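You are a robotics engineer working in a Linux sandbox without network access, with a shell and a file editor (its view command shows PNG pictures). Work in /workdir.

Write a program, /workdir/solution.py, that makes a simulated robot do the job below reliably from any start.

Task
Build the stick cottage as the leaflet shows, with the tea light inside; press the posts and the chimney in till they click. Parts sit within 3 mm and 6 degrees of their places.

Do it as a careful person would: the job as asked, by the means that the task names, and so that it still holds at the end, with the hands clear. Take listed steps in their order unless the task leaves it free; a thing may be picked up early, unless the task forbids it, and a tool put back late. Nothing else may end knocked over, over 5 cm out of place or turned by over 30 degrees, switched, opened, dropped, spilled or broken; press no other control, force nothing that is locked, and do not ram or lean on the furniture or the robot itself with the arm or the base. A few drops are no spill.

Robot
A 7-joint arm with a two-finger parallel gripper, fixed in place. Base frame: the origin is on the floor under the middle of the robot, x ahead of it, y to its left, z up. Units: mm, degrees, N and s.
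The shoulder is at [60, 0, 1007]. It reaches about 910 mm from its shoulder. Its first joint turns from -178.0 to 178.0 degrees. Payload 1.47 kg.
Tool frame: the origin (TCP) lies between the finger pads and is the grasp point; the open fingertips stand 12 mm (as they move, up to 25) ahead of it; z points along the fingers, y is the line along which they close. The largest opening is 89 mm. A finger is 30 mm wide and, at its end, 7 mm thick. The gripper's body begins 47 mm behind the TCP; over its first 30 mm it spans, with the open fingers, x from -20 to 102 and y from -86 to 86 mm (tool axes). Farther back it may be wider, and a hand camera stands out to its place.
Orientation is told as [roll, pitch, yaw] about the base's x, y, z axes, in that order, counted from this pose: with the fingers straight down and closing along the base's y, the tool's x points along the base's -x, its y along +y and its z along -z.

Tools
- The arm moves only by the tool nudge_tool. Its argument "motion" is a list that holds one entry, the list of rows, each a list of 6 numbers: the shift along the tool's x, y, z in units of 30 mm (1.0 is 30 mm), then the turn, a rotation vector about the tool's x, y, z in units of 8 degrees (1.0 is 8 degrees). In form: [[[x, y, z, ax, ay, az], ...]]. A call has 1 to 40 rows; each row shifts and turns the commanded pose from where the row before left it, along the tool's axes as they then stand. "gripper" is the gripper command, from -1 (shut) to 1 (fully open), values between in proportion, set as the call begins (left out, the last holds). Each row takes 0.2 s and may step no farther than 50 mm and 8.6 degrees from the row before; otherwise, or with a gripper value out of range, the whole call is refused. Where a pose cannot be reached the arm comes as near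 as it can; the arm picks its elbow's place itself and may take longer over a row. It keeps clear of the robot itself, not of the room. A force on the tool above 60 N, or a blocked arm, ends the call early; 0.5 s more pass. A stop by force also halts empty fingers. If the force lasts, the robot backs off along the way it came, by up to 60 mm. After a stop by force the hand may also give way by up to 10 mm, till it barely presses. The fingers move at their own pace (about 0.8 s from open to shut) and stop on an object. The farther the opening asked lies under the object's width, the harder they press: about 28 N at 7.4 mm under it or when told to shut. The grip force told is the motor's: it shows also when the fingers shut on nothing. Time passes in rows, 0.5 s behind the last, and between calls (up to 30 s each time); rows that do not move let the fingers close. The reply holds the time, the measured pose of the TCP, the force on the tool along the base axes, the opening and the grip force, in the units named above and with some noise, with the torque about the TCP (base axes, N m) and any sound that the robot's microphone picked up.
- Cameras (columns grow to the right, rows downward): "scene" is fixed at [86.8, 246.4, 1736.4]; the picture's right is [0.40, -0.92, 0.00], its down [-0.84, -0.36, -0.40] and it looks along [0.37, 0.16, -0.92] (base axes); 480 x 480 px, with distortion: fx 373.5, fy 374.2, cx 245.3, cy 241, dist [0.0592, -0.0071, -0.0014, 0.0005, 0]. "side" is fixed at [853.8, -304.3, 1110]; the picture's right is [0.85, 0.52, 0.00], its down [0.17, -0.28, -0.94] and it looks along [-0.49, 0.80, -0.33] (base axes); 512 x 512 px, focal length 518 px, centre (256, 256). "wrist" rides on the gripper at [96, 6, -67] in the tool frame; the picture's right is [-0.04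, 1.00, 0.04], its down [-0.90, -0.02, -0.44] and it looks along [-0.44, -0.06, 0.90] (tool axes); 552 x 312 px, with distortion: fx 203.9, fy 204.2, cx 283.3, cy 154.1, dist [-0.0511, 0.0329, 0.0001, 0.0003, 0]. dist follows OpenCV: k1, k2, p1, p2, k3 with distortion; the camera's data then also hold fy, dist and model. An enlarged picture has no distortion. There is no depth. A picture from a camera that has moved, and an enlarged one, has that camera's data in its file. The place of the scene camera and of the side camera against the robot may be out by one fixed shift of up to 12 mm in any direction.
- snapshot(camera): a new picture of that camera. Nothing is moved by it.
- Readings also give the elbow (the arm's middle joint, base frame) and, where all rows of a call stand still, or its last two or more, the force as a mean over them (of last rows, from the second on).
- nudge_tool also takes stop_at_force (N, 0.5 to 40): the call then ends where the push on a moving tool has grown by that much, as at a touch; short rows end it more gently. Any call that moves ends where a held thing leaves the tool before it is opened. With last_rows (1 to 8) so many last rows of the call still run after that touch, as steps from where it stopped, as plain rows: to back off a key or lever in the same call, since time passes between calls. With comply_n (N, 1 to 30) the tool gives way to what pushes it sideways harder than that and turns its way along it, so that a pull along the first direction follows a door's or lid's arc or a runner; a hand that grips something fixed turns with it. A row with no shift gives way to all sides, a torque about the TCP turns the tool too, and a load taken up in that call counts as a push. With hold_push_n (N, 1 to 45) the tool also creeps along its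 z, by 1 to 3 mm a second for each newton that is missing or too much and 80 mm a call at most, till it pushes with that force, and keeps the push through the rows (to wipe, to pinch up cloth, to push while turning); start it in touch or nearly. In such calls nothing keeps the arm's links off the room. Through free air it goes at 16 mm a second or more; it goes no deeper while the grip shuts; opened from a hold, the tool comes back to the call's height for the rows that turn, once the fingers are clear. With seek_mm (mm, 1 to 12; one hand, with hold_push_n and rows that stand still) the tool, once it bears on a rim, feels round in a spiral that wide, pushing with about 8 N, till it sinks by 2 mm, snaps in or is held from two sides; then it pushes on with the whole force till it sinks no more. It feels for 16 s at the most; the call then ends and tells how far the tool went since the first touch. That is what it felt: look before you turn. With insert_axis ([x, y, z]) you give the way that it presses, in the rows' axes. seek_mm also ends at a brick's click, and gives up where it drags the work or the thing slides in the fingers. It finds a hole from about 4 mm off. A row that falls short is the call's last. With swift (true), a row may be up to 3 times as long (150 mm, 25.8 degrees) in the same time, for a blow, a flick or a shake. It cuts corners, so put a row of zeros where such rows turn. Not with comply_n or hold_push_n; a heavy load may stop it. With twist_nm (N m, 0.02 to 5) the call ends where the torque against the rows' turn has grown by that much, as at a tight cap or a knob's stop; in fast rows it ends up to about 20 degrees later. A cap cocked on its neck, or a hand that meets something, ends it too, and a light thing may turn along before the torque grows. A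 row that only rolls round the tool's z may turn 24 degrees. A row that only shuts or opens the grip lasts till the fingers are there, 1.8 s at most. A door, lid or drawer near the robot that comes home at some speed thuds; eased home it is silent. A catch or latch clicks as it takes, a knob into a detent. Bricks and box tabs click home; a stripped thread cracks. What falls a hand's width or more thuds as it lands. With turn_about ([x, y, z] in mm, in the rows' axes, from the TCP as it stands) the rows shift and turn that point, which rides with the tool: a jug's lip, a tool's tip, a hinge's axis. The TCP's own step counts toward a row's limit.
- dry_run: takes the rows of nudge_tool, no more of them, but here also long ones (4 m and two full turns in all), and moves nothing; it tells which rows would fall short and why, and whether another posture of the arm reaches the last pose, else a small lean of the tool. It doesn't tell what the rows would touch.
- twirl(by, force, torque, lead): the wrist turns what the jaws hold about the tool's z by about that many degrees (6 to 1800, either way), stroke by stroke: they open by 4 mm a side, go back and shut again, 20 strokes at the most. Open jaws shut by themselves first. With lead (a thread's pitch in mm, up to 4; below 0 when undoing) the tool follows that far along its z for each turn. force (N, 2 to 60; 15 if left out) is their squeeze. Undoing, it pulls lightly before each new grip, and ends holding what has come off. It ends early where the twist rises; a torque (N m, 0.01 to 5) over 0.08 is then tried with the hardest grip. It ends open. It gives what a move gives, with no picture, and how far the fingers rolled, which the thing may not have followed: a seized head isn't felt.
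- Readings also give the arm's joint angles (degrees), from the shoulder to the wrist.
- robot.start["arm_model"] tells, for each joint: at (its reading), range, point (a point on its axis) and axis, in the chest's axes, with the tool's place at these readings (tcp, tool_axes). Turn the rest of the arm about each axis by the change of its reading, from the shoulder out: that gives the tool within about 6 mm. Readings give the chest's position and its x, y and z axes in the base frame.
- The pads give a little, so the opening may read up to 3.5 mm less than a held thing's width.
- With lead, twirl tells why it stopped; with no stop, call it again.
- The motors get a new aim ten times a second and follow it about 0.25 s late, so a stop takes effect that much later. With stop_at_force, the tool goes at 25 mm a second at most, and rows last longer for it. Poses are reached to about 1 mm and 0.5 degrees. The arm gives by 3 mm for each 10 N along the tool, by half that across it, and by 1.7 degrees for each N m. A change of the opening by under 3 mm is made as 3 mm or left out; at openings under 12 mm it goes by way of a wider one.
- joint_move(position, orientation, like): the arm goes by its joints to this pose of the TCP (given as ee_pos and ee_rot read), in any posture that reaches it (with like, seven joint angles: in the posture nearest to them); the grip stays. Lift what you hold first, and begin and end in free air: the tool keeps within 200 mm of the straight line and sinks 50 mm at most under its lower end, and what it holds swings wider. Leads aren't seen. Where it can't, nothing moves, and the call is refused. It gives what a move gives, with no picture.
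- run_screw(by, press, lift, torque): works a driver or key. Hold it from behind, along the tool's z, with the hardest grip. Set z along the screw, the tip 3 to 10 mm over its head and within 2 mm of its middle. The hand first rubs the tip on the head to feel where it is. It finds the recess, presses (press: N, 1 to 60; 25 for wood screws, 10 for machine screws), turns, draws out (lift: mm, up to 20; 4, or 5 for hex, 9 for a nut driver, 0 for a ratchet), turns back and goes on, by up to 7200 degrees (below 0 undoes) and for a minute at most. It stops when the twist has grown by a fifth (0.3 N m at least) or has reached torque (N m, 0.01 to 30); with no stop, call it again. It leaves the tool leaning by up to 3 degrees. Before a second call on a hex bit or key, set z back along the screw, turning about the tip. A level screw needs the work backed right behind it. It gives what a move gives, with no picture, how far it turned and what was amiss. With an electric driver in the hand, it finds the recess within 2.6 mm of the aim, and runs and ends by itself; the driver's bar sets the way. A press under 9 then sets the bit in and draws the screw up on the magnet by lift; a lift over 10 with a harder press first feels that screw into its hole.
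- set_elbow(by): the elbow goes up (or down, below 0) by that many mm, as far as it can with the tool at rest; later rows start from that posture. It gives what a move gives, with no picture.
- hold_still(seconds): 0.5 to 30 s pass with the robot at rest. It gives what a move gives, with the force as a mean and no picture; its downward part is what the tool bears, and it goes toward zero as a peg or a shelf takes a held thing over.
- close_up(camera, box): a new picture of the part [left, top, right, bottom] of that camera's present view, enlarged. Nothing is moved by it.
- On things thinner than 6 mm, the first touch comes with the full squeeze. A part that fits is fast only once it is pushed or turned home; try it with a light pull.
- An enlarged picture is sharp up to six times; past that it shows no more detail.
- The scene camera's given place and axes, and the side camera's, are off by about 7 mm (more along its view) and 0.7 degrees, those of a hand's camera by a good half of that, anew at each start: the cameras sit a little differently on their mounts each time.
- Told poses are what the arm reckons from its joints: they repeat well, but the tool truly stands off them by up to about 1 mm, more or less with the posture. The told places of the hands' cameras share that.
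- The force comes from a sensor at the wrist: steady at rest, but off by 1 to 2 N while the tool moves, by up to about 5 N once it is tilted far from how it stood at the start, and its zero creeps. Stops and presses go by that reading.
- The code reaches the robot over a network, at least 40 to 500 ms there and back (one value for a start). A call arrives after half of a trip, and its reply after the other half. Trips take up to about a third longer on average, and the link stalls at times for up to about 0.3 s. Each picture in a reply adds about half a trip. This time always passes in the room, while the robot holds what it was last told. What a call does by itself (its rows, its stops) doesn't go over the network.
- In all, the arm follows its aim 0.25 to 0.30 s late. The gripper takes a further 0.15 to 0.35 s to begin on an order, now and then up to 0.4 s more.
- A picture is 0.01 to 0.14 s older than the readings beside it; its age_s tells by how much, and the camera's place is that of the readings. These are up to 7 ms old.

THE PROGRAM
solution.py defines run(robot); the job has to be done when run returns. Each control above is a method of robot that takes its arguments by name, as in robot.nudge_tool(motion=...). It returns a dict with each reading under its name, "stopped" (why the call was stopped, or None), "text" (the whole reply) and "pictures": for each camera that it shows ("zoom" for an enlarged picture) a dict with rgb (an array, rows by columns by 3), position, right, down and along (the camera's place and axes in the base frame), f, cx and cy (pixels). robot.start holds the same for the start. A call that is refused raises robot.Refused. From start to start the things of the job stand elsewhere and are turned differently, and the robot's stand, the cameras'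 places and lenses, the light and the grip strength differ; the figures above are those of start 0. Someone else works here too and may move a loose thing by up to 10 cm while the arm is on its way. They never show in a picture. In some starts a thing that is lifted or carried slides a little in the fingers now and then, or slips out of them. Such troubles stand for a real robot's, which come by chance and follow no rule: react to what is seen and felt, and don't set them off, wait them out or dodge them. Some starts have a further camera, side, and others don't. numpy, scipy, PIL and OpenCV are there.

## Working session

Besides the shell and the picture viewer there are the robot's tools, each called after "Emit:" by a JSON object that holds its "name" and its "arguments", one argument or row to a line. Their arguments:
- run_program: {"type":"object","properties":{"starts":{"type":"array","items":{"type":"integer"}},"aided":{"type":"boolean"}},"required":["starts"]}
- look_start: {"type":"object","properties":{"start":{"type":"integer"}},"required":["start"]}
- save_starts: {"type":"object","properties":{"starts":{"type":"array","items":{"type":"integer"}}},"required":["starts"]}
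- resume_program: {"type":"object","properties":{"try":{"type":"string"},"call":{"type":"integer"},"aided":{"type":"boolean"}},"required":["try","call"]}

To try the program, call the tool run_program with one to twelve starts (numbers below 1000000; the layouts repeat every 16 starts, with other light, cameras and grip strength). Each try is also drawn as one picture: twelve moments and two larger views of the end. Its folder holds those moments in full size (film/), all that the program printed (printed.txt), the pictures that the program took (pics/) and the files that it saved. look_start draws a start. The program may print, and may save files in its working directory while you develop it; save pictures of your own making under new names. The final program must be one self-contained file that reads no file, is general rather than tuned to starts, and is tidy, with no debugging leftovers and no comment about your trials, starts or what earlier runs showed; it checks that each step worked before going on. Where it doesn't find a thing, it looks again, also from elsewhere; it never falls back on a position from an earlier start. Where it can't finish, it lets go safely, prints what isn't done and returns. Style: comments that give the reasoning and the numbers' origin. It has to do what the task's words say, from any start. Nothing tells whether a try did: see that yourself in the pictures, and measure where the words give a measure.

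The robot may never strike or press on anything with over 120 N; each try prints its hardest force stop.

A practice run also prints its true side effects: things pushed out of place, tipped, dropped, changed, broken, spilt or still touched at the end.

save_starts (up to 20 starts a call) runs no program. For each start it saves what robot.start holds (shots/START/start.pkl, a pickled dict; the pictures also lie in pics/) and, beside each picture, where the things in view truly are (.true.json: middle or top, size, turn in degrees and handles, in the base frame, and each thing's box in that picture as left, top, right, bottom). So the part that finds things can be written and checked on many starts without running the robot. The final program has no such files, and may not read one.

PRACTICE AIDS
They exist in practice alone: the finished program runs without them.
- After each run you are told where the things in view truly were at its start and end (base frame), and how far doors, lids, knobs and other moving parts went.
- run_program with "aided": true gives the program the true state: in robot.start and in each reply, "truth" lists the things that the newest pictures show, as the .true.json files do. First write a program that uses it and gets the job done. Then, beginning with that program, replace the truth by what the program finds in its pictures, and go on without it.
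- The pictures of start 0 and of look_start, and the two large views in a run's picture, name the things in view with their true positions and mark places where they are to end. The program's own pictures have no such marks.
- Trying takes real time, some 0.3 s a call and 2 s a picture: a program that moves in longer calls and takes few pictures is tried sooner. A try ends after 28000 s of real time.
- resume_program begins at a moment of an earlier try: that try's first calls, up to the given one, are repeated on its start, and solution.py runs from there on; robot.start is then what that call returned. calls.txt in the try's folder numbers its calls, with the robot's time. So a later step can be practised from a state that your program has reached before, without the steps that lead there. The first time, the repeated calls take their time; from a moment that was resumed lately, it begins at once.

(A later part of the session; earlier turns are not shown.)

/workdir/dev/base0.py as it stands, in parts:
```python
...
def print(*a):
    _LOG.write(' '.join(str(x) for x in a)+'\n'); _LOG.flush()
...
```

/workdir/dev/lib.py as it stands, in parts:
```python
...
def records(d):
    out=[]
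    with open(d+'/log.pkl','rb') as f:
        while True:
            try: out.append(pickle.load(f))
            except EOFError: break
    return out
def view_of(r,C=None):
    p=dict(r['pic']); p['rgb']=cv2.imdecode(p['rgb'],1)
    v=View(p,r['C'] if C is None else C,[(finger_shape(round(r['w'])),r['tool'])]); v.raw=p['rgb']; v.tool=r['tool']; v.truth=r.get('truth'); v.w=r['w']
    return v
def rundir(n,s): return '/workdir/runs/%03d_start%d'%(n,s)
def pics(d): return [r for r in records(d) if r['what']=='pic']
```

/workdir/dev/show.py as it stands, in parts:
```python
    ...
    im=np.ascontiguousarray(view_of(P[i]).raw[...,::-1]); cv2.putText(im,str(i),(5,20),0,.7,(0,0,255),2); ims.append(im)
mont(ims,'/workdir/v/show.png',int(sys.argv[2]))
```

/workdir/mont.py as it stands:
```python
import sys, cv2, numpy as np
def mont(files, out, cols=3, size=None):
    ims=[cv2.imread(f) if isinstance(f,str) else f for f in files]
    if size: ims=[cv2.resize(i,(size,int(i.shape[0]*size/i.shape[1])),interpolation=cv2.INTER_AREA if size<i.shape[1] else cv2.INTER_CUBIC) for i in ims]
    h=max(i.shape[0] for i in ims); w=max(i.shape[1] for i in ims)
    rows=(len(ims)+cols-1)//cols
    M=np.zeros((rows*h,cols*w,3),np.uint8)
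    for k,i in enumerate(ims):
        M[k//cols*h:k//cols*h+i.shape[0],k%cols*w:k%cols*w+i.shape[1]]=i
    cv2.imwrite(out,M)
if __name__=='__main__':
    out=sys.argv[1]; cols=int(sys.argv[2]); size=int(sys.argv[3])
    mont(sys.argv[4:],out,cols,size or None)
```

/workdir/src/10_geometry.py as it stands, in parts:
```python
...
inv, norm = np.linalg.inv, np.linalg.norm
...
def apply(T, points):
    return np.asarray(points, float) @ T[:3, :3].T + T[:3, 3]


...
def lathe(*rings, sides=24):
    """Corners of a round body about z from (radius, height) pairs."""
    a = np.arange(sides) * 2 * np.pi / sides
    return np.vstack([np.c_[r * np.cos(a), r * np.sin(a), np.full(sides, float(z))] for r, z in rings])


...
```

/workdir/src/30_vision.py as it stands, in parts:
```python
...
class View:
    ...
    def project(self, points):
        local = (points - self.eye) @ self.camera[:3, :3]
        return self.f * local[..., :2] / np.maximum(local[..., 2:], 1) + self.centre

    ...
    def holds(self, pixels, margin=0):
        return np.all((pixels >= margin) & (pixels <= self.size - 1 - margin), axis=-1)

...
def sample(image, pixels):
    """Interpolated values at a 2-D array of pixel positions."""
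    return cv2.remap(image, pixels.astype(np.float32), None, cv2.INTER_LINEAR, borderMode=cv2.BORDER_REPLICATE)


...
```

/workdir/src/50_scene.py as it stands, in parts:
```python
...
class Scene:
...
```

Emit:
{"name": "run_program", "arguments": {
  "starts": [0,1,2,3,5,6,7,8,9,10,11,12],
  "aided": true
}}

```text
start 0: the program ran to its end; ended at 106 s after 65 calls; force stops 0; side effects: none; picture: runs/008_start0/film.png
truly, at the start (base frame, mm): plain wall panel middle [321.0, 676.0, 776.0], turned -38.0 degrees; window panel middle [196.0, 775.0, 776.0], turned 169.0 degrees; window panel middle [257.0, 592.0, 776.0], turned -38.0 degrees; door panel middle [140.0, 664.0, 776.0], turned -88.0 degrees; battery tea light middle [206.0, 426.0, 752.0], turned -59.0 degrees; stick roof middle [586.0, 391.0, 772.0], turned 56.0 degrees; picket fence middle [631.0, 197.0, 760.0], turned 142.0 degrees; picket fence middle [695.0, 295.0, 760.0], turned 137.0 degrees; grooved post middle [221.0, 482.0, 790.0], turned -129.0 degrees; grooved post middle [174.0, 518.0, 790.0], turned 142.0 degrees; grooved post middle [152.0, 546.0, 788.0], turned 151.0 degrees; grooved post middle [57.0, 605.0, 788.0], turned 143.0 degrees; chimney middle [659.0, 131.0, 746.0], turned -150.0 degrees
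truly, at the end (base frame, mm): plain wall panel middle [321.0, 676.0, 776.0], turned -38.0 degrees; window panel middle [196.0, 775.0, 776.0], turned 169.0 degrees; window panel middle [257.0, 592.0, 776.0], turned -38.0 degrees; door panel middle [140.0, 664.0, 776.0], turned -88.0 degrees; battery tea light middle [206.0, 426.0, 752.0], turned -59.0 degrees; stick roof middle [586.0, 391.0, 772.0], turned 56.0 degrees; picket fence middle [631.0, 197.0, 760.0], turned 142.0 degrees; picket fence middle [695.0, 295.0, 760.0], turned 137.0 degrees; grooved post middle [221.0, 482.0, 790.0], turned -129.0 degrees; grooved post middle [174.0, 518.0, 790.0], turned 142.0 degrees; grooved post middle [152.0, 546.0, 788.0], turned 151.0 degrees; grooved post middle [57.0, 605.0, 788.0], turned 143.0 degrees; chimney middle [659.0, 131.0, 746.0], turned -150.0 degrees; garden baseboard middle [420.0, 492.0, 746.0], turned -38.0 degrees; cottage kit board middle [408.0, 477.0, 743.0], turned -38.0 degrees; leaflet middle [647.0, 689.0, 859.0], turned -32.0 degrees

start 1: the program ran to its end; ended at 100 s after 65 calls; force stops 0; side effects: none; picture: runs/008_start1/film.png
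truly, at the start (base frame, mm): plain wall panel middle [380.0, 551.0, 778.0], turned -47.0 degrees; window panel middle [283.0, 655.0, 778.0], turned -47.0 degrees; window panel middle [304.0, 480.0, 778.0], turned -47.0 degrees; door panel middle [212.0, 558.0, 778.0], turned 24.0 degrees; battery tea light middle [328.0, 262.0, 758.0], turned 105.0 degrees; stick roof middle [724.0, 199.0, 774.0], turned -141.0 degrees; picket fence middle [609.0, 52.0, 762.0], turned 121.0 degrees; picket fence middle [661.0, 71.0, 762.0], turned 131.0 degrees; grooved post middle [250.0, 377.0, 791.0], turned -47.0 degrees; grooved post middle [210.0, 420.0, 791.0], turned 131.0 degrees; grooved post middle [170.0, 463.0, 791.0], turned 38.0 degrees; grooved post middle [129.0, 506.0, 791.0], turned -47.0 degrees; chimney middle [575.0, 1.0, 748.0], turned -167.0 degrees; garden baseboard middle [447.0, 354.0, 748.0], turned -47.0 degrees; cottage kit board middle [433.0, 341.0, 745.0], turned -47.0 degrees
truly, at the end (base frame, mm): plain wall panel middle [380.0, 551.0, 778.0], turned -47.0 degrees; window panel middle [283.0, 655.0, 778.0], turned -47.0 degrees; window panel middle [304.0, 480.0, 778.0], turned -47.0 degrees; door panel middle [212.0, 558.0, 778.0], turned 24.0 degrees; battery tea light middle [328.0, 262.0, 758.0], turned 105.0 degrees; stick roof middle [724.0, 199.0, 774.0], turned -141.0 degrees; picket fence middle [609.0, 52.0, 762.0], turned 121.0 degrees; picket fence middle [661.0, 71.0, 762.0], turned 131.0 degrees; grooved post middle [250.0, 377.0, 791.0], turned -47.0 degrees; grooved post middle [210.0, 420.0, 791.0], turned 131.0 degrees; grooved post middle [170.0, 463.0, 791.0], turned 38.0 degrees; grooved post middle [129.0, 506.0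, 791.0], turned -47.0 degrees; chimney middle [575.0, 1.0, 748.0], turned -167.0 degrees; garden baseboard middle [447.0, 354.0, 748.0], turned -47.0 degrees; cottage kit board middle [433.0, 341.0, 745.0], turned -47.0 degrees; leaflet middle [593.0, 627.0, 861.0], turned -47.0 degrees

start 2: the program ran to its end; ended at 87 s after 65 calls; force stops 0; side effects: none; picture: runs/008_start2/film.png
truly, at the start (base frame, mm): plain wall panel middle [170.0, 608.0, 780.0], turned -36.0 degrees; window panel middle [56.0, 692.0, 780.0], turned -36.0 degrees; window panel middle [109.0, 525.0, 780.0], turned -36.0 degrees; door panel middle [-6.0, 608.0, 780.0], turned -36.0 degrees; battery tea light middle [313.0, 158.0, 752.0], turned -173.0 degrees; stick roof middle [600.0, 316.0, 776.0], turned 169.0 degrees; picket fence middle [479.0, 122.0, 765.0], turned 131.0 degrees; picket fence middle [535.0, 191.0, 765.0], turned 160.0 degrees; grooved post middle [75.0, 415.0, 794.0], turned -36.0 degrees; grooved post middle [7.0, 455.0, 792.0], turned 140.0 degrees; grooved post middle [-19.0, 484.0, 794.0], turned 144.0 degrees; grooved post middle [-67.0, 518.0, 794.0], turned -36.0 degrees; chimney middle [410.0, 97.0, 750.0], turned -114.0 degrees; garden baseboard middle [272.0, 428.0, 750.0], turned -36.0 degrees; cottage kit board middle [261.0, 413.0, 748.0], turned -36.0 degrees; leaflet middle [490.0, 654.0, 871.0], turned -35.0 degrees
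truly, at the end (base frame, mm): plain wall panel middle [170.0, 608.0, 780.0], turned -36.0 degrees; window panel middle [56.0, 692.0, 780.0], turned -36.0 degrees; window panel middle [109.0, 525.0, 780.0], turned -36.0 degrees; door panel middle [-6.0, 608.0, 780.0], turned -36.0 degrees; battery tea light middle [313.0, 158.0, 752.0], turned -173.0 degrees; stick roof middle [600.0, 316.0, 776.0], turned 169.0 degrees; picket fence middle [480.0, 122.0, 765.0], turned 131.0 degrees; picket fence middle [535.0, 191.0, 765.0], turned 160.0 degrees; grooved post middle [75.0, 415.0, 794.0], turned -36.0 degrees; grooved post middle [7.0, 455.0, 792.0], turned 140.0 degrees; grooved post middle [-19.0, 484.0, 794.0], turned 144.0 degrees; grooved post middle [-67.0, 518.0, 794.0], turned -36.0 degrees; chimney middle [410.0, 97.0, 750.0], turned -114.0 degrees; garden baseboard middle [272.0, 428.0, 750.0], turned -36.0 degrees; cottage kit board middle [261.0, 413.0, 748.0], turned -36.0 degrees; leaflet middle [490.0, 654.0, 871.0], turned -35.0 degrees

start 3: the program ran to its end; ended at 90 s after 65 calls; force stops 0; side effects: none; picture: runs/008_start3/film.png
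truly, at the start (base frame, mm): plain wall panel middle [677.0, 13.0, 772.0], turned -103.0 degrees; window panel middle [708.0, 153.0, 772.0], turned -103.0 degrees; window panel middle [575.0, 36.0, 772.0], turned -103.0 degrees; door panel middle [591.0, 184.0, 772.0], turned 69.0 degrees; battery tea light middle [335.0, -408.0, 752.0], turned 8.0 degrees; stick roof middle [591.0, -469.0, 768.0], turned -98.0 degrees; picket fence middle [386.0, -477.0, 757.0], turned 80.0 degrees; picket fence middle [453.0, -486.0, 757.0], turned 76.0 degrees; grooved post middle [458.0, 0.0, 784.0], turned 62.0 degrees; grooved post middle [473.0, 81.0, 786.0], turned -103.0 degrees; grooved post middle [486.0, 139.0, 786.0], turned -103.0 degrees; grooved post middle [499.0, 196.0, 786.0], turned -12.0 degrees; chimney middle [331.0, -486.0, 742.0], turned 179.0 degrees
truly, at the end (base frame, mm): plain wall panel middle [677.0, 13.0, 772.0], turned -103.0 degrees; window panel middle [708.0, 153.0, 772.0], turned -103.0 degrees; window panel middle [575.0, 36.0, 772.0], turned -103.0 degrees; door panel middle [591.0, 184.0, 772.0], turned 69.0 degrees; battery tea light middle [335.0, -408.0, 752.0], turned 8.0 degrees; stick roof middle [591.0, -469.0, 768.0], turned -98.0 degrees; picket fence middle [386.0, -477.0, 757.0], turned 80.0 degrees; picket fence middle [453.0, -486.0, 757.0], turned 76.0 degrees; grooved post middle [458.0, 0.0, 784.0], turned 62.0 degrees; grooved post middle [473.0, 81.0, 786.0], turned -103.0 degrees; grooved post middle [486.0, 139.0, 786.0], turned -103.0 degrees; grooved post middle [499.0, 196.0, 786.0], turned -12.0 degrees; chimney middle [331.0, -486.0, 742.0], turned 179.0 degrees; garden baseboard middle [551.0, -154.0,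 742.0], turned -103.0 degrees; cottage kit board middle [533.0, -149.0, 740.0], turned -103.0 degrees; leaflet middle [857.0, -185.0, 850.0], turned -91.0 degrees

start 5: the program ran to its end; ended at 99 s after 65 calls; force stops 0; side effects: none; picture: runs/008_start5/film.png
truly, at the start (base frame, mm): plain wall panel middle [537.0, 536.0, 773.0], turned -57.0 degrees; window panel middle [459.0, 657.0, 773.0], turned -57.0 degrees; window panel middle [448.0, 478.0, 773.0], turned -57.0 degrees; door panel middle [370.0, 600.0, 773.0], turned -57.0 degrees; battery tea light middle [586.0, 159.0, 753.0], turned 66.0 degrees; stick roof middle [704.0, 158.0, 769.0], turned -179.0 degrees; picket fence middle [672.0, -7.0, 758.0], turned 123.0 degrees; picket fence middle [764.0, 35.0, 758.0], turned 124.0 degrees; grooved post middle [376.0, 386.0, 787.0], turned -57.0 degrees; grooved post middle [344.0, 436.0, 787.0], turned 123.0 degrees; grooved post middle [311.0, 486.0, 787.0], turned -57.0 degrees; grooved post middle [267.0, 514.0, 785.0], turned 113.0 degrees; chimney middle [846.0, -27.0, 735.0], turned -80.0 degrees
truly, at the end (base frame, mm): plain wall panel middle [537.0, 536.0, 773.0], turned -57.0 degrees; window panel middle [459.0, 657.0, 773.0], turned -57.0 degrees; window panel middle [448.0, 478.0, 773.0], turned -57.0 degrees; door panel middle [370.0, 600.0, 773.0], turned -57.0 degrees; battery tea light middle [586.0, 159.0, 753.0], turned 66.0 degrees; stick roof middle [704.0, 158.0, 769.0], turned -179.0 degrees; picket fence middle [672.0, -7.0, 758.0], turned 123.0 degrees; picket fence middle [764.0, 35.0, 758.0], turned 124.0 degrees; grooved post middle [376.0, 386.0, 787.0], turned -57.0 degrees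; grooved post middle [344.0, 436.0, 787.0], turned 123.0 degrees; grooved post middle [311.0, 486.0, 787.0], turned -57.0 degrees; grooved post middle [267.0, 514.0, 785.0], turned 113.0 degrees; chimney middle [846.0, -27.0, 735.0], turned -80.0 degrees; garden baseboard middle [569.0, 327.0, 743.0], turned -57.0 degrees; cottage kit board middle [553.0, 316.0, 740.0], turned -57.0 degrees; leaflet middle [810.0, 508.0, 857.0], turned -62.0 degrees

start 6: the program ran to its end; ended at 101 s after 65 calls; force stops 0; side effects: none; picture: runs/008_start6/film.png
truly, at the start (base frame, mm): plain wall panel middle [345.0, 664.0, 767.0], turned -40.0 degrees; window panel middle [236.0, 756.0, 767.0], turned -40.0 degrees; window panel middle [277.0, 584.0, 767.0], turned -40.0 degrees; door panel middle [168.0, 676.0, 767.0], turned -40.0 degrees; battery tea light middle [528.0, 149.0, 743.0], turned -121.0 degrees; stick roof middle [623.0, 349.0, 763.0], turned 64.0 degrees; picket fence middle [607.0, 171.0, 752.0], turned 147.0 degrees; picket fence middle [694.0, 241.0, 752.0], turned 140.0 degrees; grooved post middle [213.0, 457.0, 779.0], turned 123.0 degrees; grooved post middle [190.0, 513.0, 781.0], turned -40.0 degrees; grooved post middle [139.0, 530.0, 779.0], turned 147.0 degrees; grooved post middle [109.0, 570.0, 779.0], turned 144.0 degrees; chimney middle [705.0, 156.0, 737.0], turned 61.0 degrees; cottage kit board middle [423.0, 460.0, 735.0], turned -40.0 degrees; garden baseboard middle [435.0, 474.0, 737.0], turned -40.0 degrees
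truly, at the end (base frame, mm): plain wall panel middle [345.0, 664.0, 767.0], turned -40.0 degrees; window panel middle [236.0, 756.0, 767.0], turned -40.0 degrees; window panel middle [277.0, 584.0, 767.0], turned -40.0 degrees; door panel middle [168.0, 676.0, 767.0], turned -40.0 degrees; battery tea light middle [528.0, 149.0, 743.0], turned -121.0 degrees; stick roof middle [623.0, 349.0, 763.0], turned 64.0 degrees; picket fence middle [607.0, 171.0, 752.0], turned 147.0 degrees; picket fence middle [694.0, 241.0, 752.0], turned 140.0 degrees; grooved post middle [213.0, 457.0, 779.0], turned 123.0 degrees; grooved post middle [190.0, 513.0, 781.0], turned -40.0 degrees; grooved post middle [139.0, 530.0, 779.0], turned 147.0 degrees; grooved post middle [109.0, 570.0, 779.0], turned 144.0 degrees; chimney middle [705.0, 156.0, 737.0], turned 61.0 degrees; garden baseboard middle [435.0, 474.0, 737.0], turned -40.0 degrees; cottage kit board middle [423.0, 460.0, 735.0], turned -40.0 degrees; leaflet middle [601.0, 685.0, 854.0], turned -39.0 degrees

start 7: the program ran to its end; ended at 101 s after 65 calls; force stops 0; side effects: none; picture: runs/008_start7/film.png
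truly, at the start (base frame, mm): plain wall panel middle [465.0, 421.0, 779.0], turned -53.0 degrees; window panel middle [379.0, 537.0, 779.0], turned -53.0 degrees; window panel middle [380.0, 358.0, 779.0], turned -53.0 degrees; door panel middle [290.0, 463.0, 779.0], turned 170.0 degrees; battery tea light middle [367.0, 101.0, 755.0], turned 40.0 degrees; stick roof middle [657.0, 75.0, 775.0], turned 18.0 degrees; picket fence middle [619.0, -125.0, 764.0], turned 124.0 degrees; picket fence middle [696.0, -76.0, 764.0], turned 130.0 degrees; grooved post middle [315.0, 261.0, 793.0], turned 127.0 degrees; grooved post middle [289.0, 289.0, 791.0], turned 131.0 degrees; grooved post middle [244.0, 357.0, 793.0], turned -53.0 degrees; grooved post middle [183.0, 411.0, 791.0], turned 145.0 degrees; chimney middle [402.0, 32.0, 741.0], turned -148.0 degrees; garden baseboard middle [511.0, 216.0, 749.0], turned -53.0 degrees; cottage kit board middle [495.0, 204.0, 746.0], turned -53.0 degrees
truly, at the end (base frame, mm): plain wall panel middle [465.0, 421.0, 779.0], turned -53.0 degrees; window panel middle [379.0, 537.0, 779.0], turned -53.0 degrees; window panel middle [380.0, 358.0, 779.0], turned -53.0 degrees; door panel middle [290.0, 464.0, 779.0], turned 170.0 degrees; battery tea light middle [367.0, 101.0, 755.0], turned 40.0 degrees; stick roof middle [657.0, 75.0, 775.0], turned 18.0 degrees; picket fence middle [619.0, -125.0, 764.0], turned 124.0 degrees; picket fence middle [696.0, -76.0, 764.0], turned 130.0 degrees; grooved post middle [315.0, 261.0, 793.0], turned 127.0 degrees; grooved post middle [289.0, 289.0, 791.0], turned 131.0 degrees; grooved post middle [244.0, 357.0, 793.0], turned -53.0 degrees; grooved post middle [183.0,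 411.0, 791.0], turned 145.0 degrees; chimney middle [402.0, 32.0, 741.0], turned -148.0 degrees; garden baseboard middle [511.0, 216.0, 749.0], turned -53.0 degrees; cottage kit board middle [495.0, 204.0, 746.0], turned -53.0 degrees; leaflet middle [734.0, 414.0, 874.0], turned -54.0 degrees

start 8: the program ran to its end; ended at 104 s after 65 calls; force stops 0; side effects: none; picture: runs/008_start8/film.png
truly, at the start (base frame, mm): plain wall panel middle [434.0, 544.0, 781.0], turned -55.0 degrees; window panel middle [352.0, 661.0, 781.0], turned -55.0 degrees; window panel middle [348.0, 485.0, 781.0], turned -55.0 degrees; door panel middle [248.0, 584.0, 781.0], turned -11.0 degrees; battery tea light middle [615.0, -55.0, 761.0], turned -34.0 degrees; stick roof middle [618.0, 184.0, 778.0], turned -48.0 degrees; picket fence middle [586.0, -3.0, 766.0], turned 125.0 degrees; picket fence middle [655.0, 36.0, 766.0], turned 119.0 degrees; grooved post middle [281.0, 391.0, 795.0], turned -55.0 degrees; grooved post middle [247.0, 439.0, 795.0], turned -55.0 degrees; grooved post middle [213.0, 487.0, 795.0], turned 125.0 degrees; grooved post middle [180.0, 535.0, 795.0], turned 125.0 degrees; chimney middle [678.0, 98.0, 752.0], turned -140.0 degrees; garden baseboard middle [473.0, 340.0, 751.0], turned -55.0 degrees; cottage kit board middle [457.0, 329.0, 749.0], turned -55.0 degrees; leaflet middle [721.0, 466.0, 859.0], turned -55.0 degrees
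truly, at the end (base frame, mm): plain wall panel middle [434.0, 544.0, 781.0], turned -55.0 degrees; window panel middle [352.0, 661.0, 781.0], turned -55.0 degrees; window panel middle [348.0, 485.0, 781.0], turned -55.0 degrees; door panel middle [248.0, 584.0, 781.0], turned -11.0 degrees; battery tea light middle [615.0, -55.0, 761.0], turned -34.0 degrees; stick roof middle [618.0, 184.0, 778.0], turned -48.0 degrees; picket fence middle [586.0, -3.0, 766.0], turned 125.0 degrees; picket fence middle [655.0, 36.0, 766.0], turned 119.0 degrees; grooved post middle [281.0, 391.0, 795.0], turned -55.0 degrees; grooved post middle [247.0, 439.0, 795.0], turned -55.0 degrees; grooved post middle [213.0, 487.0, 795.0], turned 125.0 degrees; grooved post middle [180.0, 535.0, 795.0], turned 125.0 degrees; chimney middle [678.0, 98.0, 752.0], turned -140.0 degrees; garden baseboard middle [473.0, 340.0, 751.0], turned -55.0 degrees; cottage kit board middle [457.0, 329.0, 749.0], turned -55.0 degrees; leaflet middle [721.0, 466.0, 859.0], turned -55.0 degrees

start 9: the program ran to its end; ended at 92 s after 65 calls; force stops 0; side effects: none; picture: runs/008_start9/film.png
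truly, at the start (base frame, mm): plain wall panel middle [404.0, 646.0, 770.0], turned -46.0 degrees; window panel middle [307.0, 748.0, 770.0], turned -46.0 degrees; window panel middle [330.0, 575.0, 770.0], turned -46.0 degrees; door panel middle [218.0, 680.0, 770.0], turned -117.0 degrees; battery tea light middle [561.0, 119.0, 750.0], turned -50.0 degrees; stick roof middle [619.0, 282.0, 766.0], turned 70.0 degrees; picket fence middle [640.0, 109.0, 755.0], turned 137.0 degrees; picket fence middle [702.0, 198.0, 755.0], turned 134.0 degrees; grooved post middle [252.0, 478.0, 782.0], turned 118.0 degrees; grooved post middle [266.0, 508.0, 782.0], turned 33.0 degrees; grooved post middle [169.0, 565.0, 782.0], turned 143.0 degrees; grooved post middle [157.0, 600.0, 784.0], turned 134.0 degrees; chimney middle [325.0, 345.0, 735.0], turned -152.0 degrees; garden baseboard middle [473.0, 452.0, 741.0], turned -46.0 degrees; cottage kit board middle [459.0, 439.0, 738.0], turned -46.0 degrees
truly, at the end (base frame, mm): plain wall panel middle [404.0, 646.0, 770.0], turned -46.0 degrees; window panel middle [307.0, 748.0, 770.0], turned -46.0 degrees; window panel middle [330.0, 575.0, 770.0], turned -46.0 degrees; door panel middle [218.0, 680.0, 770.0], turned -117.0 degrees; battery tea light middle [561.0, 119.0, 750.0], turned -50.0 degrees; stick roof middle [619.0, 282.0, 766.0], turned 70.0 degrees; picket fence middle [640.0, 109.0, 755.0], turned 137.0 degrees; picket fence middle [702.0, 198.0, 755.0], turned 134.0 degrees; grooved post middle [252.0, 478.0, 782.0], turned 118.0 degrees; grooved post middle [266.0, 508.0, 782.0], turned 33.0 degrees; grooved post middle [169.0, 565.0, 782.0], turned 143.0 degrees; grooved post middle [157.0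, 600.0, 784.0], turned 134.0 degrees; chimney middle [325.0, 345.0, 735.0], turned -150.0 degrees; garden baseboard middle [473.0, 452.0, 741.0], turned -46.0 degrees; cottage kit board middle [459.0, 439.0, 738.0], turned -46.0 degrees; leaflet middle [688.0, 663.0, 856.0], turned -44.0 degrees

start 10: the program ran to its end; ended at 85 s after 65 calls; force stops 0; side effects: none; picture: runs/008_start10/film.png
truly, at the start (base frame, mm): plain wall panel middle [372.0, 506.0, 784.0], turned -46.0 degrees; window panel middle [269.0, 613.0, 784.0], turned -46.0 degrees; window panel middle [293.0, 431.0, 784.0], turned -46.0 degrees; door panel middle [187.0, 553.0, 784.0], turned -177.0 degrees; battery tea light middle [708.0, -22.0, 764.0], turned 162.0 degrees; stick roof middle [613.0, 166.0, 780.0], turned -83.0 degrees; picket fence middle [600.0, -55.0, 769.0], turned 152.0 degrees; picket fence middle [686.0, 32.0, 769.0], turned 134.0 degrees; grooved post middle [213.0, 316.0, 797.0], turned -152.0 degrees; grooved post middle [204.0, 347.0, 797.0], turned 126.0 degrees; grooved post middle [153.0, 412.0, 799.0], turned -46.0 degrees; grooved post middle [111.0, 457.0, 799.0], turned -46.0 degrees; chimney middle [356.0, 91.0, 745.0], turned -156.0 degrees
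truly, at the end (base frame, mm): plain wall panel middle [372.0, 506.0, 784.0], turned -46.0 degrees; window panel middle [269.0, 613.0, 784.0], turned -46.0 degrees; window panel middle [293.0, 431.0, 784.0], turned -46.0 degrees; door panel middle [187.0, 554.0, 784.0], turned -177.0 degrees; battery tea light middle [708.0, -22.0, 764.0], turned 162.0 degrees; stick roof middle [613.0, 166.0, 780.0], turned -83.0 degrees; picket fence middle [600.0, -55.0, 769.0], turned 152.0 degrees; picket fence middle [686.0, 32.0, 769.0], turned 134.0 degrees; grooved post middle [213.0, 316.0, 797.0], turned -152.0 degrees; grooved post middle [204.0, 347.0, 797.0], turned 126.0 degrees; grooved post middle [153.0, 412.0, 799.0], turned -46.0 degrees; grooved post middle [111.0, 457.0, 799.0], turned -46.0 degrees; chimney middle [356.0, 91.0, 745.0], turned -156.0 degrees; garden baseboard middle [444.0, 301.0, 753.0], turned -46.0 degrees; cottage kit board middle [429.0, 287.0, 751.0], turned -46.0 degrees; leaflet middle [695.0, 479.0, 878.0], turned -49.0 degrees

start 11: the program ran to its end; ended at 80 s after 65 calls; force stops 0; side effects: none; picture: runs/008_start11/film.png
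truly, at the start (base frame, mm): plain wall panel middle [439.0, 629.0, 776.0], turned -48.0 degrees; window panel middle [344.0, 734.0, 776.0], turned -48.0 degrees; window panel middle [362.0, 559.0, 776.0], turned -48.0 degrees; door panel middle [280.0, 657.0, 776.0], turned -24.0 degrees; battery tea light middle [453.0, 211.0, 753.0], turned 159.0 degrees; stick roof middle [685.0, 301.0, 773.0], turned 115.0 degrees; picket fence middle [657.0, 129.0, 761.0], turned 149.0 degrees; picket fence middle [739.0, 170.0, 761.0], turned 133.0 degrees; grooved post middle [306.0, 459.0, 790.0], turned -48.0 degrees; grooved post middle [267.0, 502.0, 790.0], turned -48.0 degrees; grooved post middle [228.0, 546.0, 790.0], turned -48.0 degrees; grooved post middle [189.0, 589.0, 790.0], turned -48.0 degrees; chimney middle [536.0, 187.0, 747.0], turned 31.0 degrees; garden baseboard middle [502.0, 431.0, 747.0], turned -48.0 degrees; cottage kit board middle [488.0, 419.0, 744.0], turned -48.0 degrees
truly, at the end (base frame, mm): plain wall panel middle [439.0, 629.0, 776.0], turned -48.0 degrees; window panel middle [344.0, 734.0, 776.0], turned -48.0 degrees; window panel middle [362.0, 559.0, 776.0], turned -48.0 degrees; door panel middle [280.0, 657.0, 776.0], turned -24.0 degrees; battery tea light middle [453.0, 211.0, 753.0], turned 159.0 degrees; stick roof middle [685.0, 301.0, 773.0], turned 115.0 degrees; picket fence middle [657.0, 129.0, 761.0], turned 149.0 degrees; picket fence middle [739.0, 170.0, 761.0], turned 133.0 degrees; grooved post middle [306.0, 459.0, 790.0], turned -48.0 degrees; grooved post middle [267.0, 502.0, 790.0], turned -48.0 degrees; grooved post middle [228.0, 546.0, 790.0], turned -48.0 degrees; grooved post middle [189.0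, 589.0, 790.0], turned -48.0 degrees; chimney middle [536.0, 187.0, 747.0], turned 31.0 degrees; garden baseboard middle [502.0, 431.0, 747.0], turned -48.0 degrees; cottage kit board middle [488.0, 419.0, 744.0], turned -48.0 degrees; leaflet middle [691.0, 662.0, 857.0], turned -52.0 degrees

start 12: the program ran to its end; ended at 88 s after 65 calls; force stops 0; side effects: none; picture: runs/008_start12/film.png
truly, at the start (base frame, mm): plain wall panel middle [203.0, 613.0, 780.0], turned -41.0 degrees; window panel middle [96.0, 706.0, 780.0], turned -41.0 degrees; window panel middle [136.0, 535.0, 780.0], turned -41.0 degrees; door panel middle [11.0, 635.0, 780.0], turned -122.0 degrees; battery tea light middle [416.0, 156.0, 761.0], turned -58.0 degrees; stick roof middle [501.0, 322.0, 777.0], turned 132.0 degrees; picket fence middle [484.0, 123.0, 765.0], turned 139.0 degrees; picket fence middle [546.0, 177.0, 765.0], turned 134.0 degrees; grooved post middle [110.0, 410.0, 792.0], turned -38.0 degrees; grooved post middle [23.0, 458.0, 792.0], turned -41.0 degrees; grooved post middle [5.0, 504.0, 794.0], turned 139.0 degrees; grooved post middle [-39.0, 542.0, 794.0], turned 139.0 degrees; chimney middle [224.0, 286.0, 751.0], turned 177.0 degrees; garden baseboard middle [291.0, 426.0, 751.0], turned -41.0 degrees; cottage kit board middle [279.0, 412.0, 748.0], turned -41.0 degrees
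truly, at the end (base frame, mm): plain wall panel middle [203.0, 613.0, 780.0], turned -41.0 degrees; window panel middle [96.0, 706.0, 780.0], turned -41.0 degrees; window panel middle [136.0, 535.0, 780.0], turned -41.0 degrees; door panel middle [11.0, 634.0, 780.0], turned -122.0 degrees; battery tea light middle [416.0, 156.0, 761.0], turned -58.0 degrees; stick roof middle [501.0, 322.0, 777.0], turned 132.0 degrees; picket fence middle [484.0, 123.0, 765.0], turned 139.0 degrees; picket fence middle [546.0, 177.0, 765.0], turned 134.0 degrees; grooved post middle [110.0, 410.0, 792.0], turned -38.0 degrees; grooved post middle [23.0, 458.0, 792.0], turned -41.0 degrees; grooved post middle [5.0, 504.0, 794.0], turned 139.0 degrees; grooved post middle [-39.0, 542.0, 794.0], turned 139.0 degrees; chimney middle [224.0, 286.0, 751.0], turned 177.0 degrees; garden baseboard middle [291.0, 426.0, 751.0], turned -41.0 degrees; cottage kit board middle [279.0, 412.0, 748.0], turned -41.0 degrees; leaflet middle [481.0, 649.0, 865.0], turned -38.0 degrees
```

```bash
cd /workdir && for s in 0 1 2 3 5 6 7 8 9 10 11 12; do echo "== $s"; grep -E "calibration|TOUCH|MISHAP|Error|no direct|dry" runs/008_start$s/log.txt | cut -c1-170; done; python3 - <<'EOF'
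import sys; sys.path.insert(0,'dev')
from lib import *
ims=[]
for s in (0,1,2,3,5,6,7,8,9,10,11,12):
    P=pics(rundir(8,s)); im=np.ascontiguousarray(view_of(P[-1]).raw[...,::-1]); cv2.putText(im,str(s),(5,20),0,.7,(0,0,255),2); ims.append(im)
mont(ims,'v/show.png',4)
EOF
```

```text
== 0
calibration [-1.98 -6.1  -0.69  0.   -0.01  0.44  1.6   0.96  1.2  -0.64  0.16 -0.3  -0.01] scale 0.95 mad 0.16 [419.31 491.8  753.32]
TOUCH -0.13 0.60
TOUCH 0.09 0.80
== 1
calibration [-3.51  2.14  3.18 -0.04 -0.08  0.76 -2.04 -1.6  -2.92 -0.43  0.01 -0.73  0.  ] scale 0.96 mad 0.26 [447.26 354.58 756.36]
TOUCH -0.81 0.80
TOUCH -0.90 1.30
== 2
calibration [-0.81  1.12  2.65 -0.04 -0.    0.17  1.98  1.3   2.94  0.29 -0.37 -0.29 -0.01] scale 0.94 mad 0.13 [272.37 427.47 758.44]
TOUCH -0.90 0.50
TOUCH -1.10 0.50
== 3
calibration [ 1.29  0.11  2.78 -0.01  0.02 -0.27 -1.24  2.86 -1.65  0.41  0.    0.24 -0.  ] scale 0.95 mad 0.16 [ 551.14 -153.68  749.42]
TOUCH 0.20 0.40
TOUCH 0.25 0.20
== 5
calibration [ 0.58 -2.78 -6.27  0.07 -0.02  0.81  1.73  1.42  2.74  0.11  0.5  -0.7   0.01] scale 0.96 mad 0.14 [568.88 328.1  749.83]
TOUCH 0.70 0.50
TOUCH 0.57 0.80
== 6
calibration [-2.47 -0.37 -5.81  0.07 -0.01  0.08 -2.84 -0.59  7.05 -0.22  0.08 -0.04 -0.01] scale 0.94 mad 0.13 [435.15 475.05 743.78]
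TOUCH 1.35 0.70
TOUCH 1.21 0.50
== 7
calibration [ 3.99  0.69 -3.38  0.   -0.01 -0.16 -1.89 -3.02  0.88  0.13  0.37  0.32  0.  ] scale 0.96 mad 0.20 [510.99 216.12 755.4 ]
TOUCH 0.89 0.30
TOUCH 1.01 0.60
== 8
calibration [-3.12  2.68  4.1   0.08 -0.    0.26 -1.28 -0.38 -2.06 -0.12 -0.2  -0.33 -0.01] scale 0.95 mad 0.17 [472.81 340.5  759.32]
TOUCH -0.48 0.20
TOUCH -0.41 0.40
== 9
calibration [-5.97  0.24 13.34  0.04 -0.06  0.82 -4.09  1.7  -4.53 -0.06  0.39 -0.79 -0.02] scale 0.93 mad 0.16 [472.83 452.15 747.6 ]
TOUCH 0.12 0.50
TOUCH 0.45 -0.20
== 10
calibration [  1.36   6.51 -17.49  -0.01  -0.03  -0.3   -2.4   -1.52  -1.24   0.48  -0.19   0.21   0.04] scale 0.99 mad 0.23 [444.18 301.07 761.21]
TOUCH -0.13 -0.10
TOUCH -0.32 -0.10
== 11
calibration [-1.51 -3.22  5.18 -0.    0.04 -0.13  1.62  1.2  -0.25 -0.18 -0.13  0.16 -0.01] scale 0.94 mad 0.18 [501.1  431.44 754.09]
TOUCH -0.15 0.40
TOUCH -0.10 0.60
== 12
calibration [ 0.74  1.    8.16 -0.    0.    0.61  1.98  1.37 -3.79  0.12 -0.09 -0.63 -0.01] scale 0.95 mad 0.17 [291.15 425.99 758.67]
TOUCH -0.26 0.50
TOUCH -0.37 0.00
```

View /workdir/v/show.png

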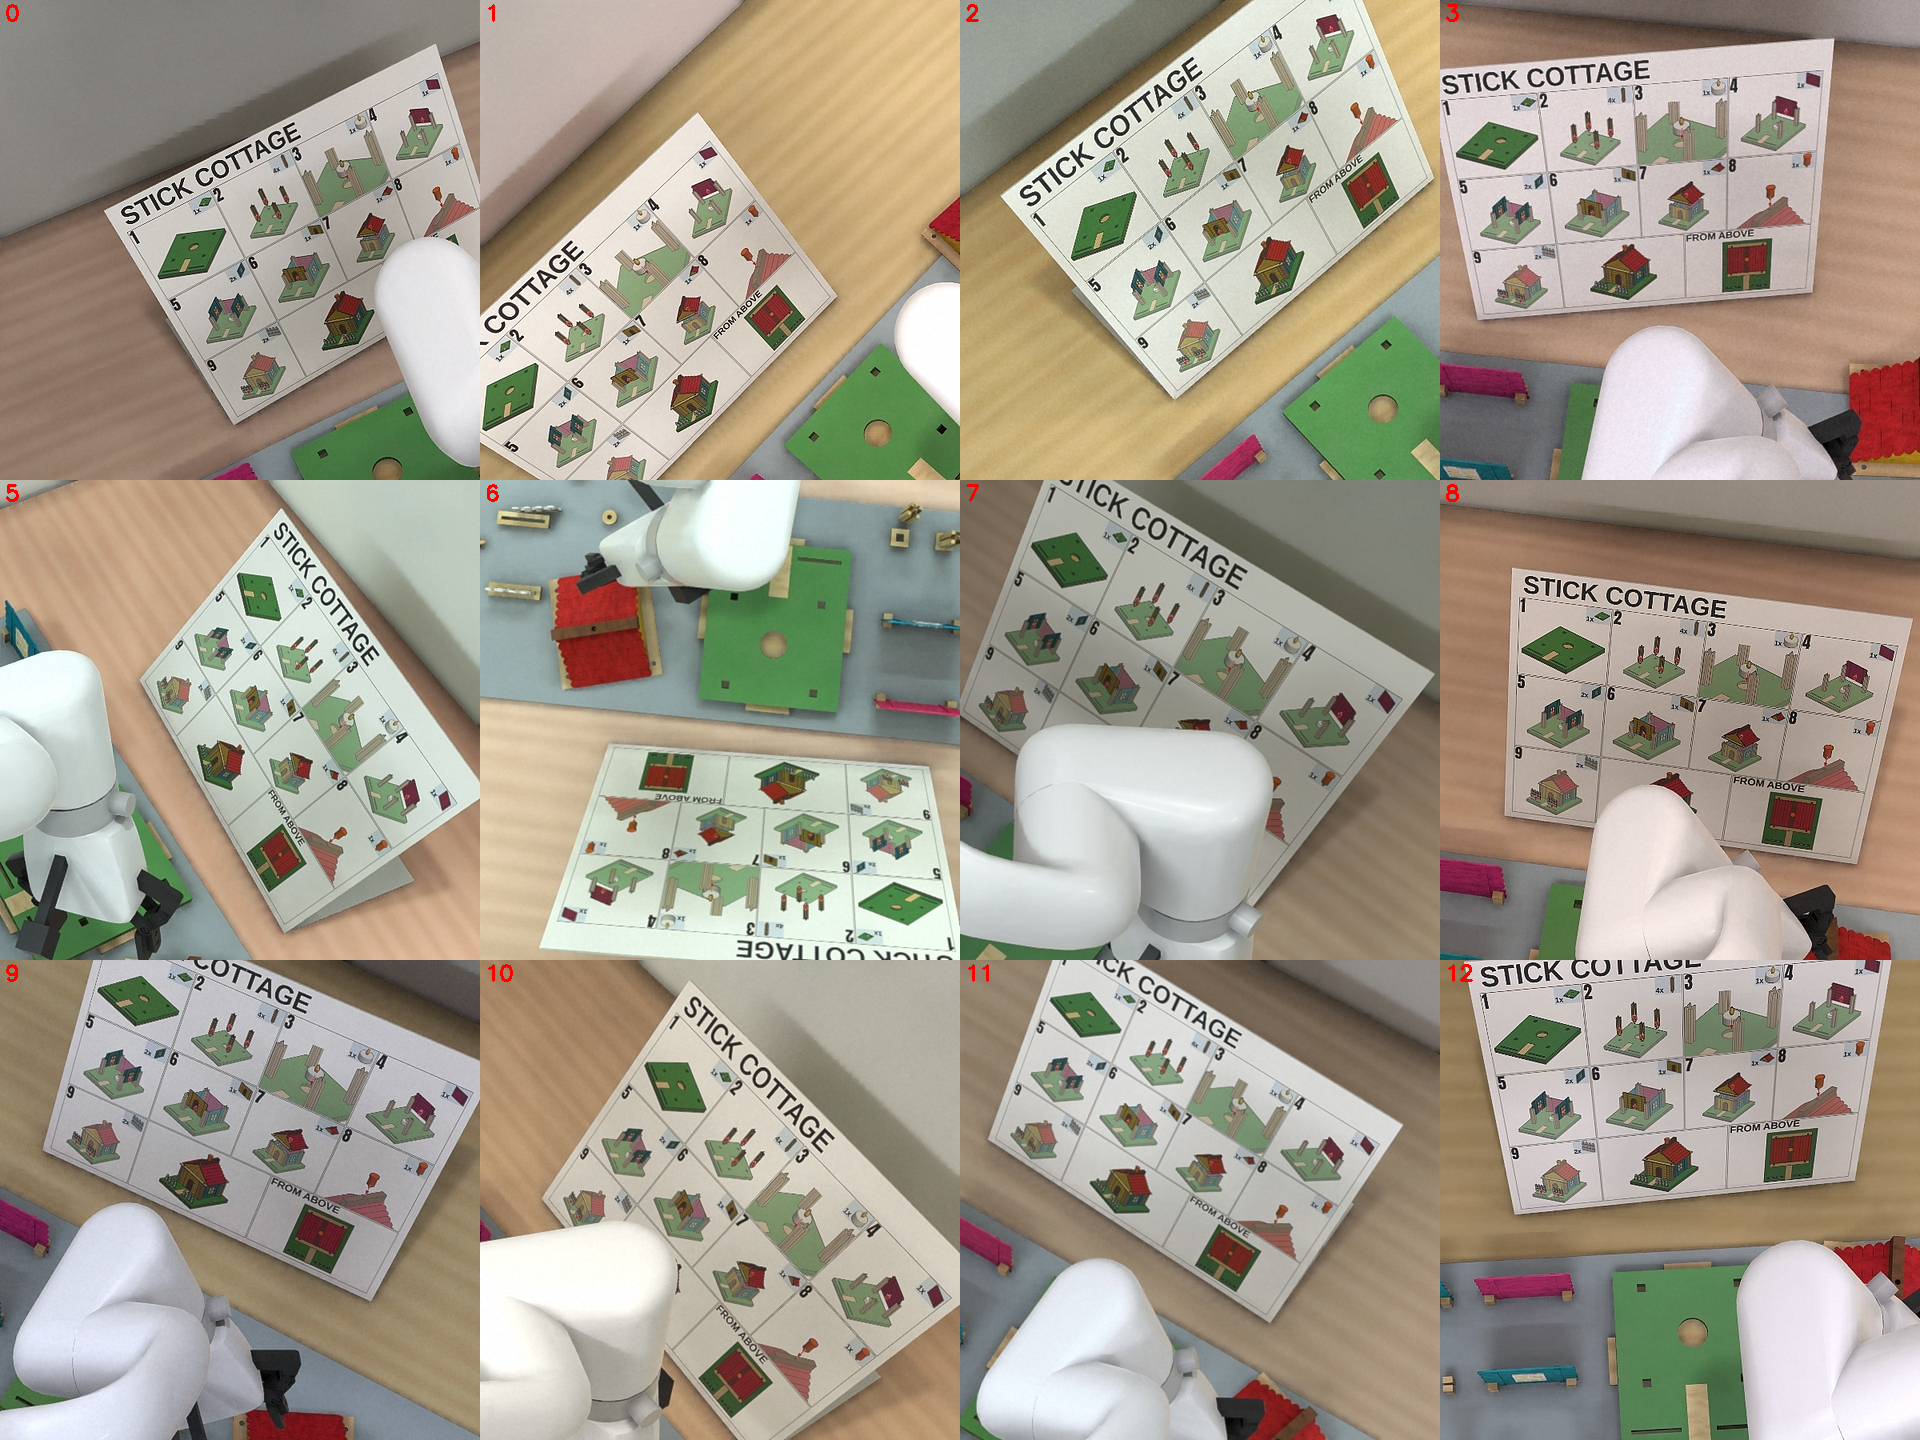

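```bash
cd /workdir && python3 - <<'EOF'
import sys; sys.path.insert(0,'dev')
from lib import *
ims=[]
for s,idx in ((9,(10,11,12)),(2,(11,13,15)),(7,(12,16,17)),(5,(13,14,16))):
    P=pics(rundir(8,s))
    for i in idx:
        im=np.ascontiguousarray(view_of(P[i]).raw[...,::-1]); cv2.putText(im,'%d/%d'%(s,i),(5,20),0,.7,(0,0,255),2); ims.append(im)
mont(ims,'v/show.png',3)
EOF
```

```text
(no output)
```

View /workdir/v/show.png

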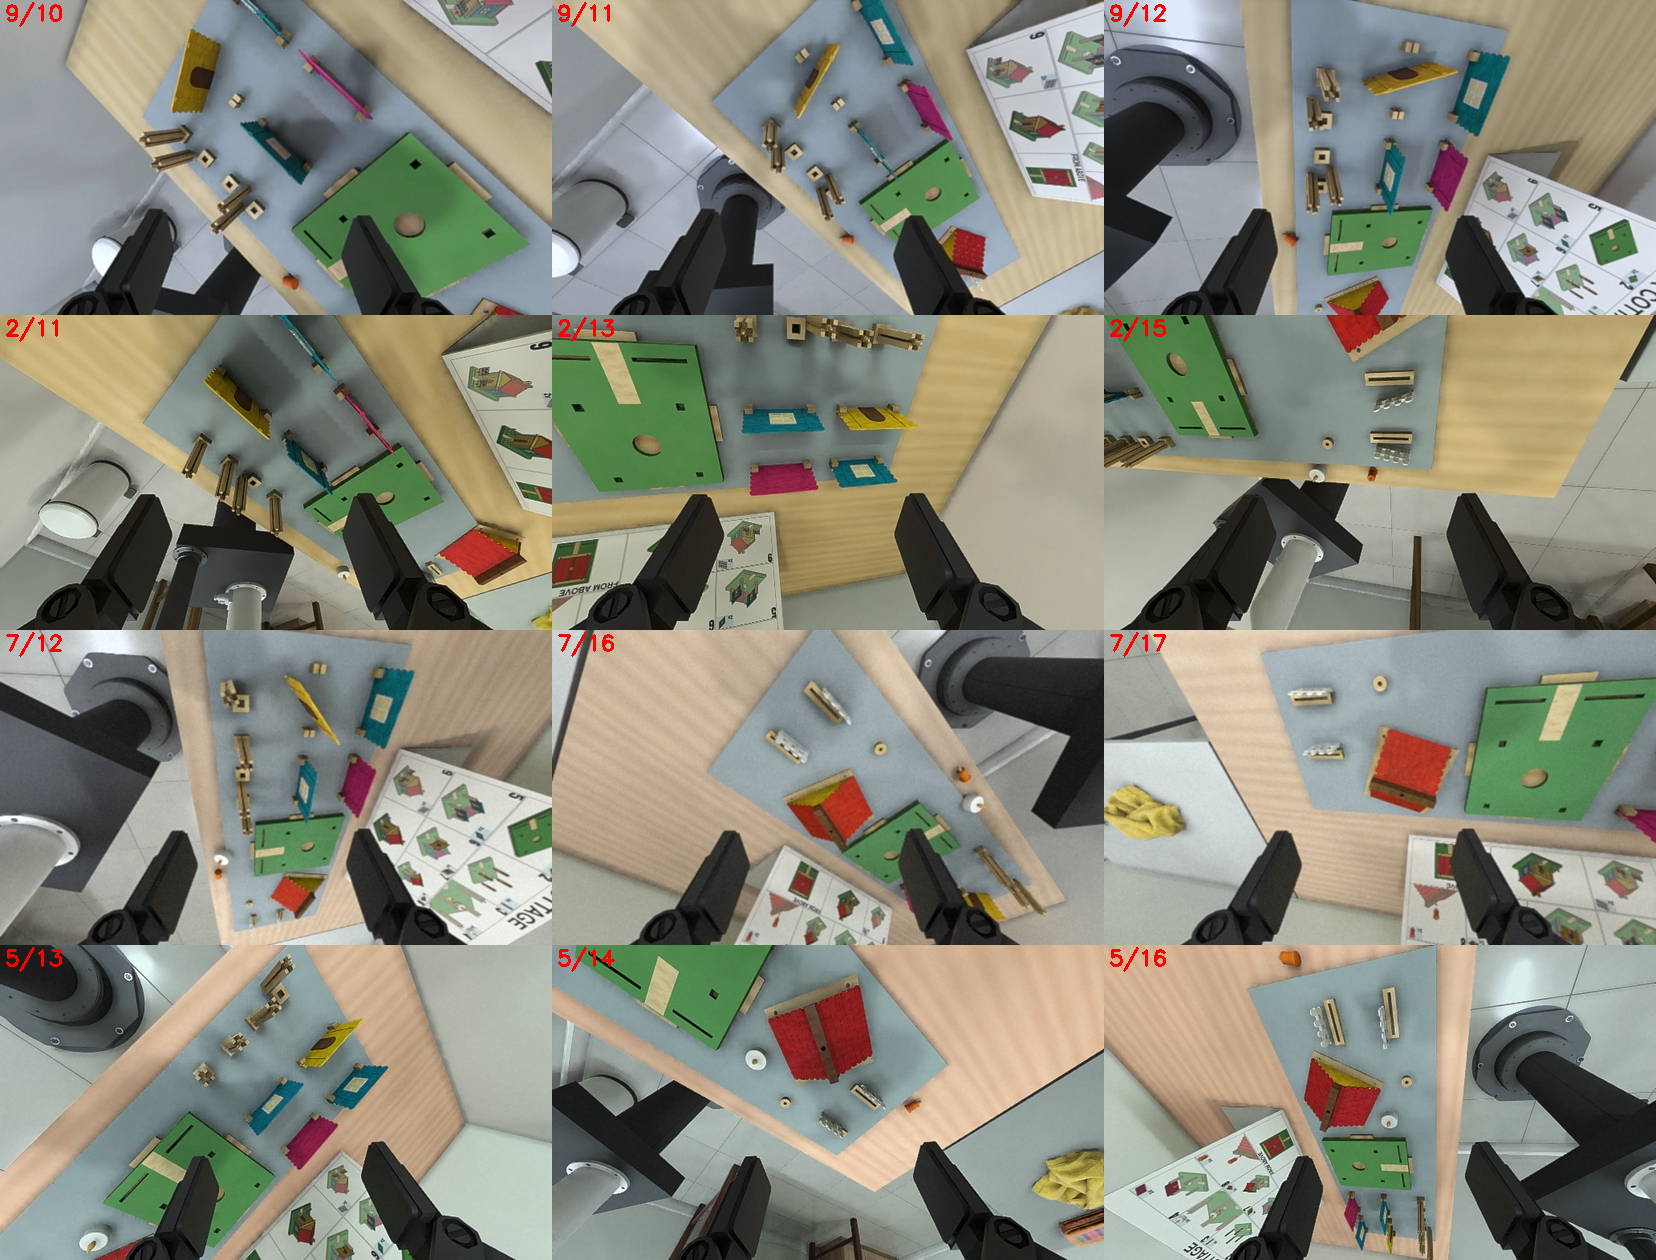

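```bash
cd /workdir && cat >> dev/lib.py <<'EOF'
def scene_of(d):
    r=[r for r in records(d) if r['what']=='scene'][0]; return Scene(r['base'],r['scale'])
def truths(P):
    out={}
    for p in P:
        for t in p.get('truth') or []:
            k=[k for k in out if k[0]==t['name'] and norm(np.subtract(k[1],t['centre']))<4]
            if not k: out[(t['name'],tuple(t['centre']))]=t
    return list(out.values())
EOF
python3 - <<'EOF'
import sys; sys.path.insert(0,'dev')
from lib import *
for s in (0,1,2,3,5,6,7,8,9,10,11,12):
    d=rundir(8,s); P=pics(d); sc=scene_of(d); V=[view_of(p) for p in P[1:18]]; TT=truths(P)
    g=np.array([(x,y,0) for x in range(-430,431,20) for y in range(-150,151,20) if abs(x)>110])*sc.scale
    ch=[]
    for v in V:
        px=v.project(apply(sc.kit,g)); px=px[v.holds(px)]
        c=sample(v.rgb,px[None])[0]; r=c/c[:,1:2]; ok=(r[:,0]>.7)&(r[:,0]<1.1)&(r[:,2]>.85)&(r[:,2]<1.3)&(c[:,1]>70); ch.append(np.r_[np.median(r[ok],0)[[0,2]],np.median(c[ok,1])])
    ch=np.array(ch)
    t=[t for t in TT if 'tea' in t['name']][0]; w=[]
    for v in V[9:]:
        px=v.project(np.array(t['centre'])+lathe((10,1),sides=8))
        if v.holds(px,5).all() and px[:,1].max()<200: c=np.median(sample(v.rgb,px[None])[0],0); w.append(np.r_[c[[0,2]]/c[1],c[1]])
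    w=np.median(w,0)
    print(s,'board zoom',ch[:9].mean(0).round(3),ch[:9].std(0).round(3),'whole',ch[9:].mean(0),ch[9:].std(0),'light',w,'ratio',w/ch[9:].mean(0))
EOF
```

```text
0 board zoom [  0.92   1.05 135.86] [ 0.   0.  16.2] whole [  0.92   1.04 142.63] [ 0.    0.   10.51] light [  0.99   1.   208.43] ratio [1.08 0.96 1.46]
1 board zoom [  0.93   1.01 160.73] [ 0.    0.   12.32] whole [  0.93   1.01 153.6 ] [ 0.    0.   10.52] light [  1.     0.97 217.6 ] ratio [1.09 0.96 1.42]
2 board zoom [  0.91   0.96 136.47] [ 0.  0. 12.] whole [  0.91   0.96 135.97] [ 0.    0.   10.64] light [  0.97   0.91 199.33] ratio [1.07 0.95 1.47]
3 board zoom [  1.03   1.   153.96] [ 0.    0.   12.14] whole [  1.03   1.   144.72] [ 0.    0.   19.69] light [  1.01   0.99 251.56] ratio [0.98 0.99 1.74]
5 board zoom [  0.87   1.   151.5 ] [ 0.    0.   12.51] whole [  0.87   1.   155.92] [ 0.    0.   11.89] light [  0.94   0.96 212.16] ratio [1.08 0.96 1.36]
6 board zoom [  0.85   1.03 150.6 ] [0.   0.   9.36] whole [  0.85   1.03 151.16] [0.   0.   8.84] light [  0.96   1.   254.08] ratio [1.14 0.97 1.68]
7 board zoom [  0.92   1.02 139.  ] [ 0.    0.   14.08] whole [  0.92   1.02 148.16] [ 0.    0.   14.06] light [  0.99   0.98 218.61] ratio [1.07 0.96 1.48]
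8 board zoom [  0.97   1.   132.85] [0.   0.   9.21] whole [  0.97   1.   140.19] [0.   0.   9.81] light [  1.03   0.97 243.28] ratio [1.06 0.97 1.74]
9 board zoom [  0.9    1.09 145.21] [ 0.01  0.   10.28] whole [  0.9    1.09 147.66] [0.   0.   6.57] light [  0.97   1.05 219.21] ratio [1.07 0.96 1.48]
10 board zoom [  1.01   0.95 137.14] [ 0.    0.   14.57] whole [  1.01   0.95 143.99] [ 0.    0.   16.26] light [  1.03   0.92 245.81] ratio [1.02 0.97 1.71]
11 board zoom [  0.97   1.03 140.23] [0.   0.   9.75] whole [  0.97   1.03 140.66] [ 0.    0.   10.73] light [  1.04   0.99 205.74] ratio [1.06 0.96 1.46]
12 board zoom [  0.95   1.07 124.07] [0.   0.   9.35] whole [  0.95   1.07 119.2 ] [0.   0.   5.41] light [  1.02   1.03 195.22] ratio [1.07 0.96 1.64]
```

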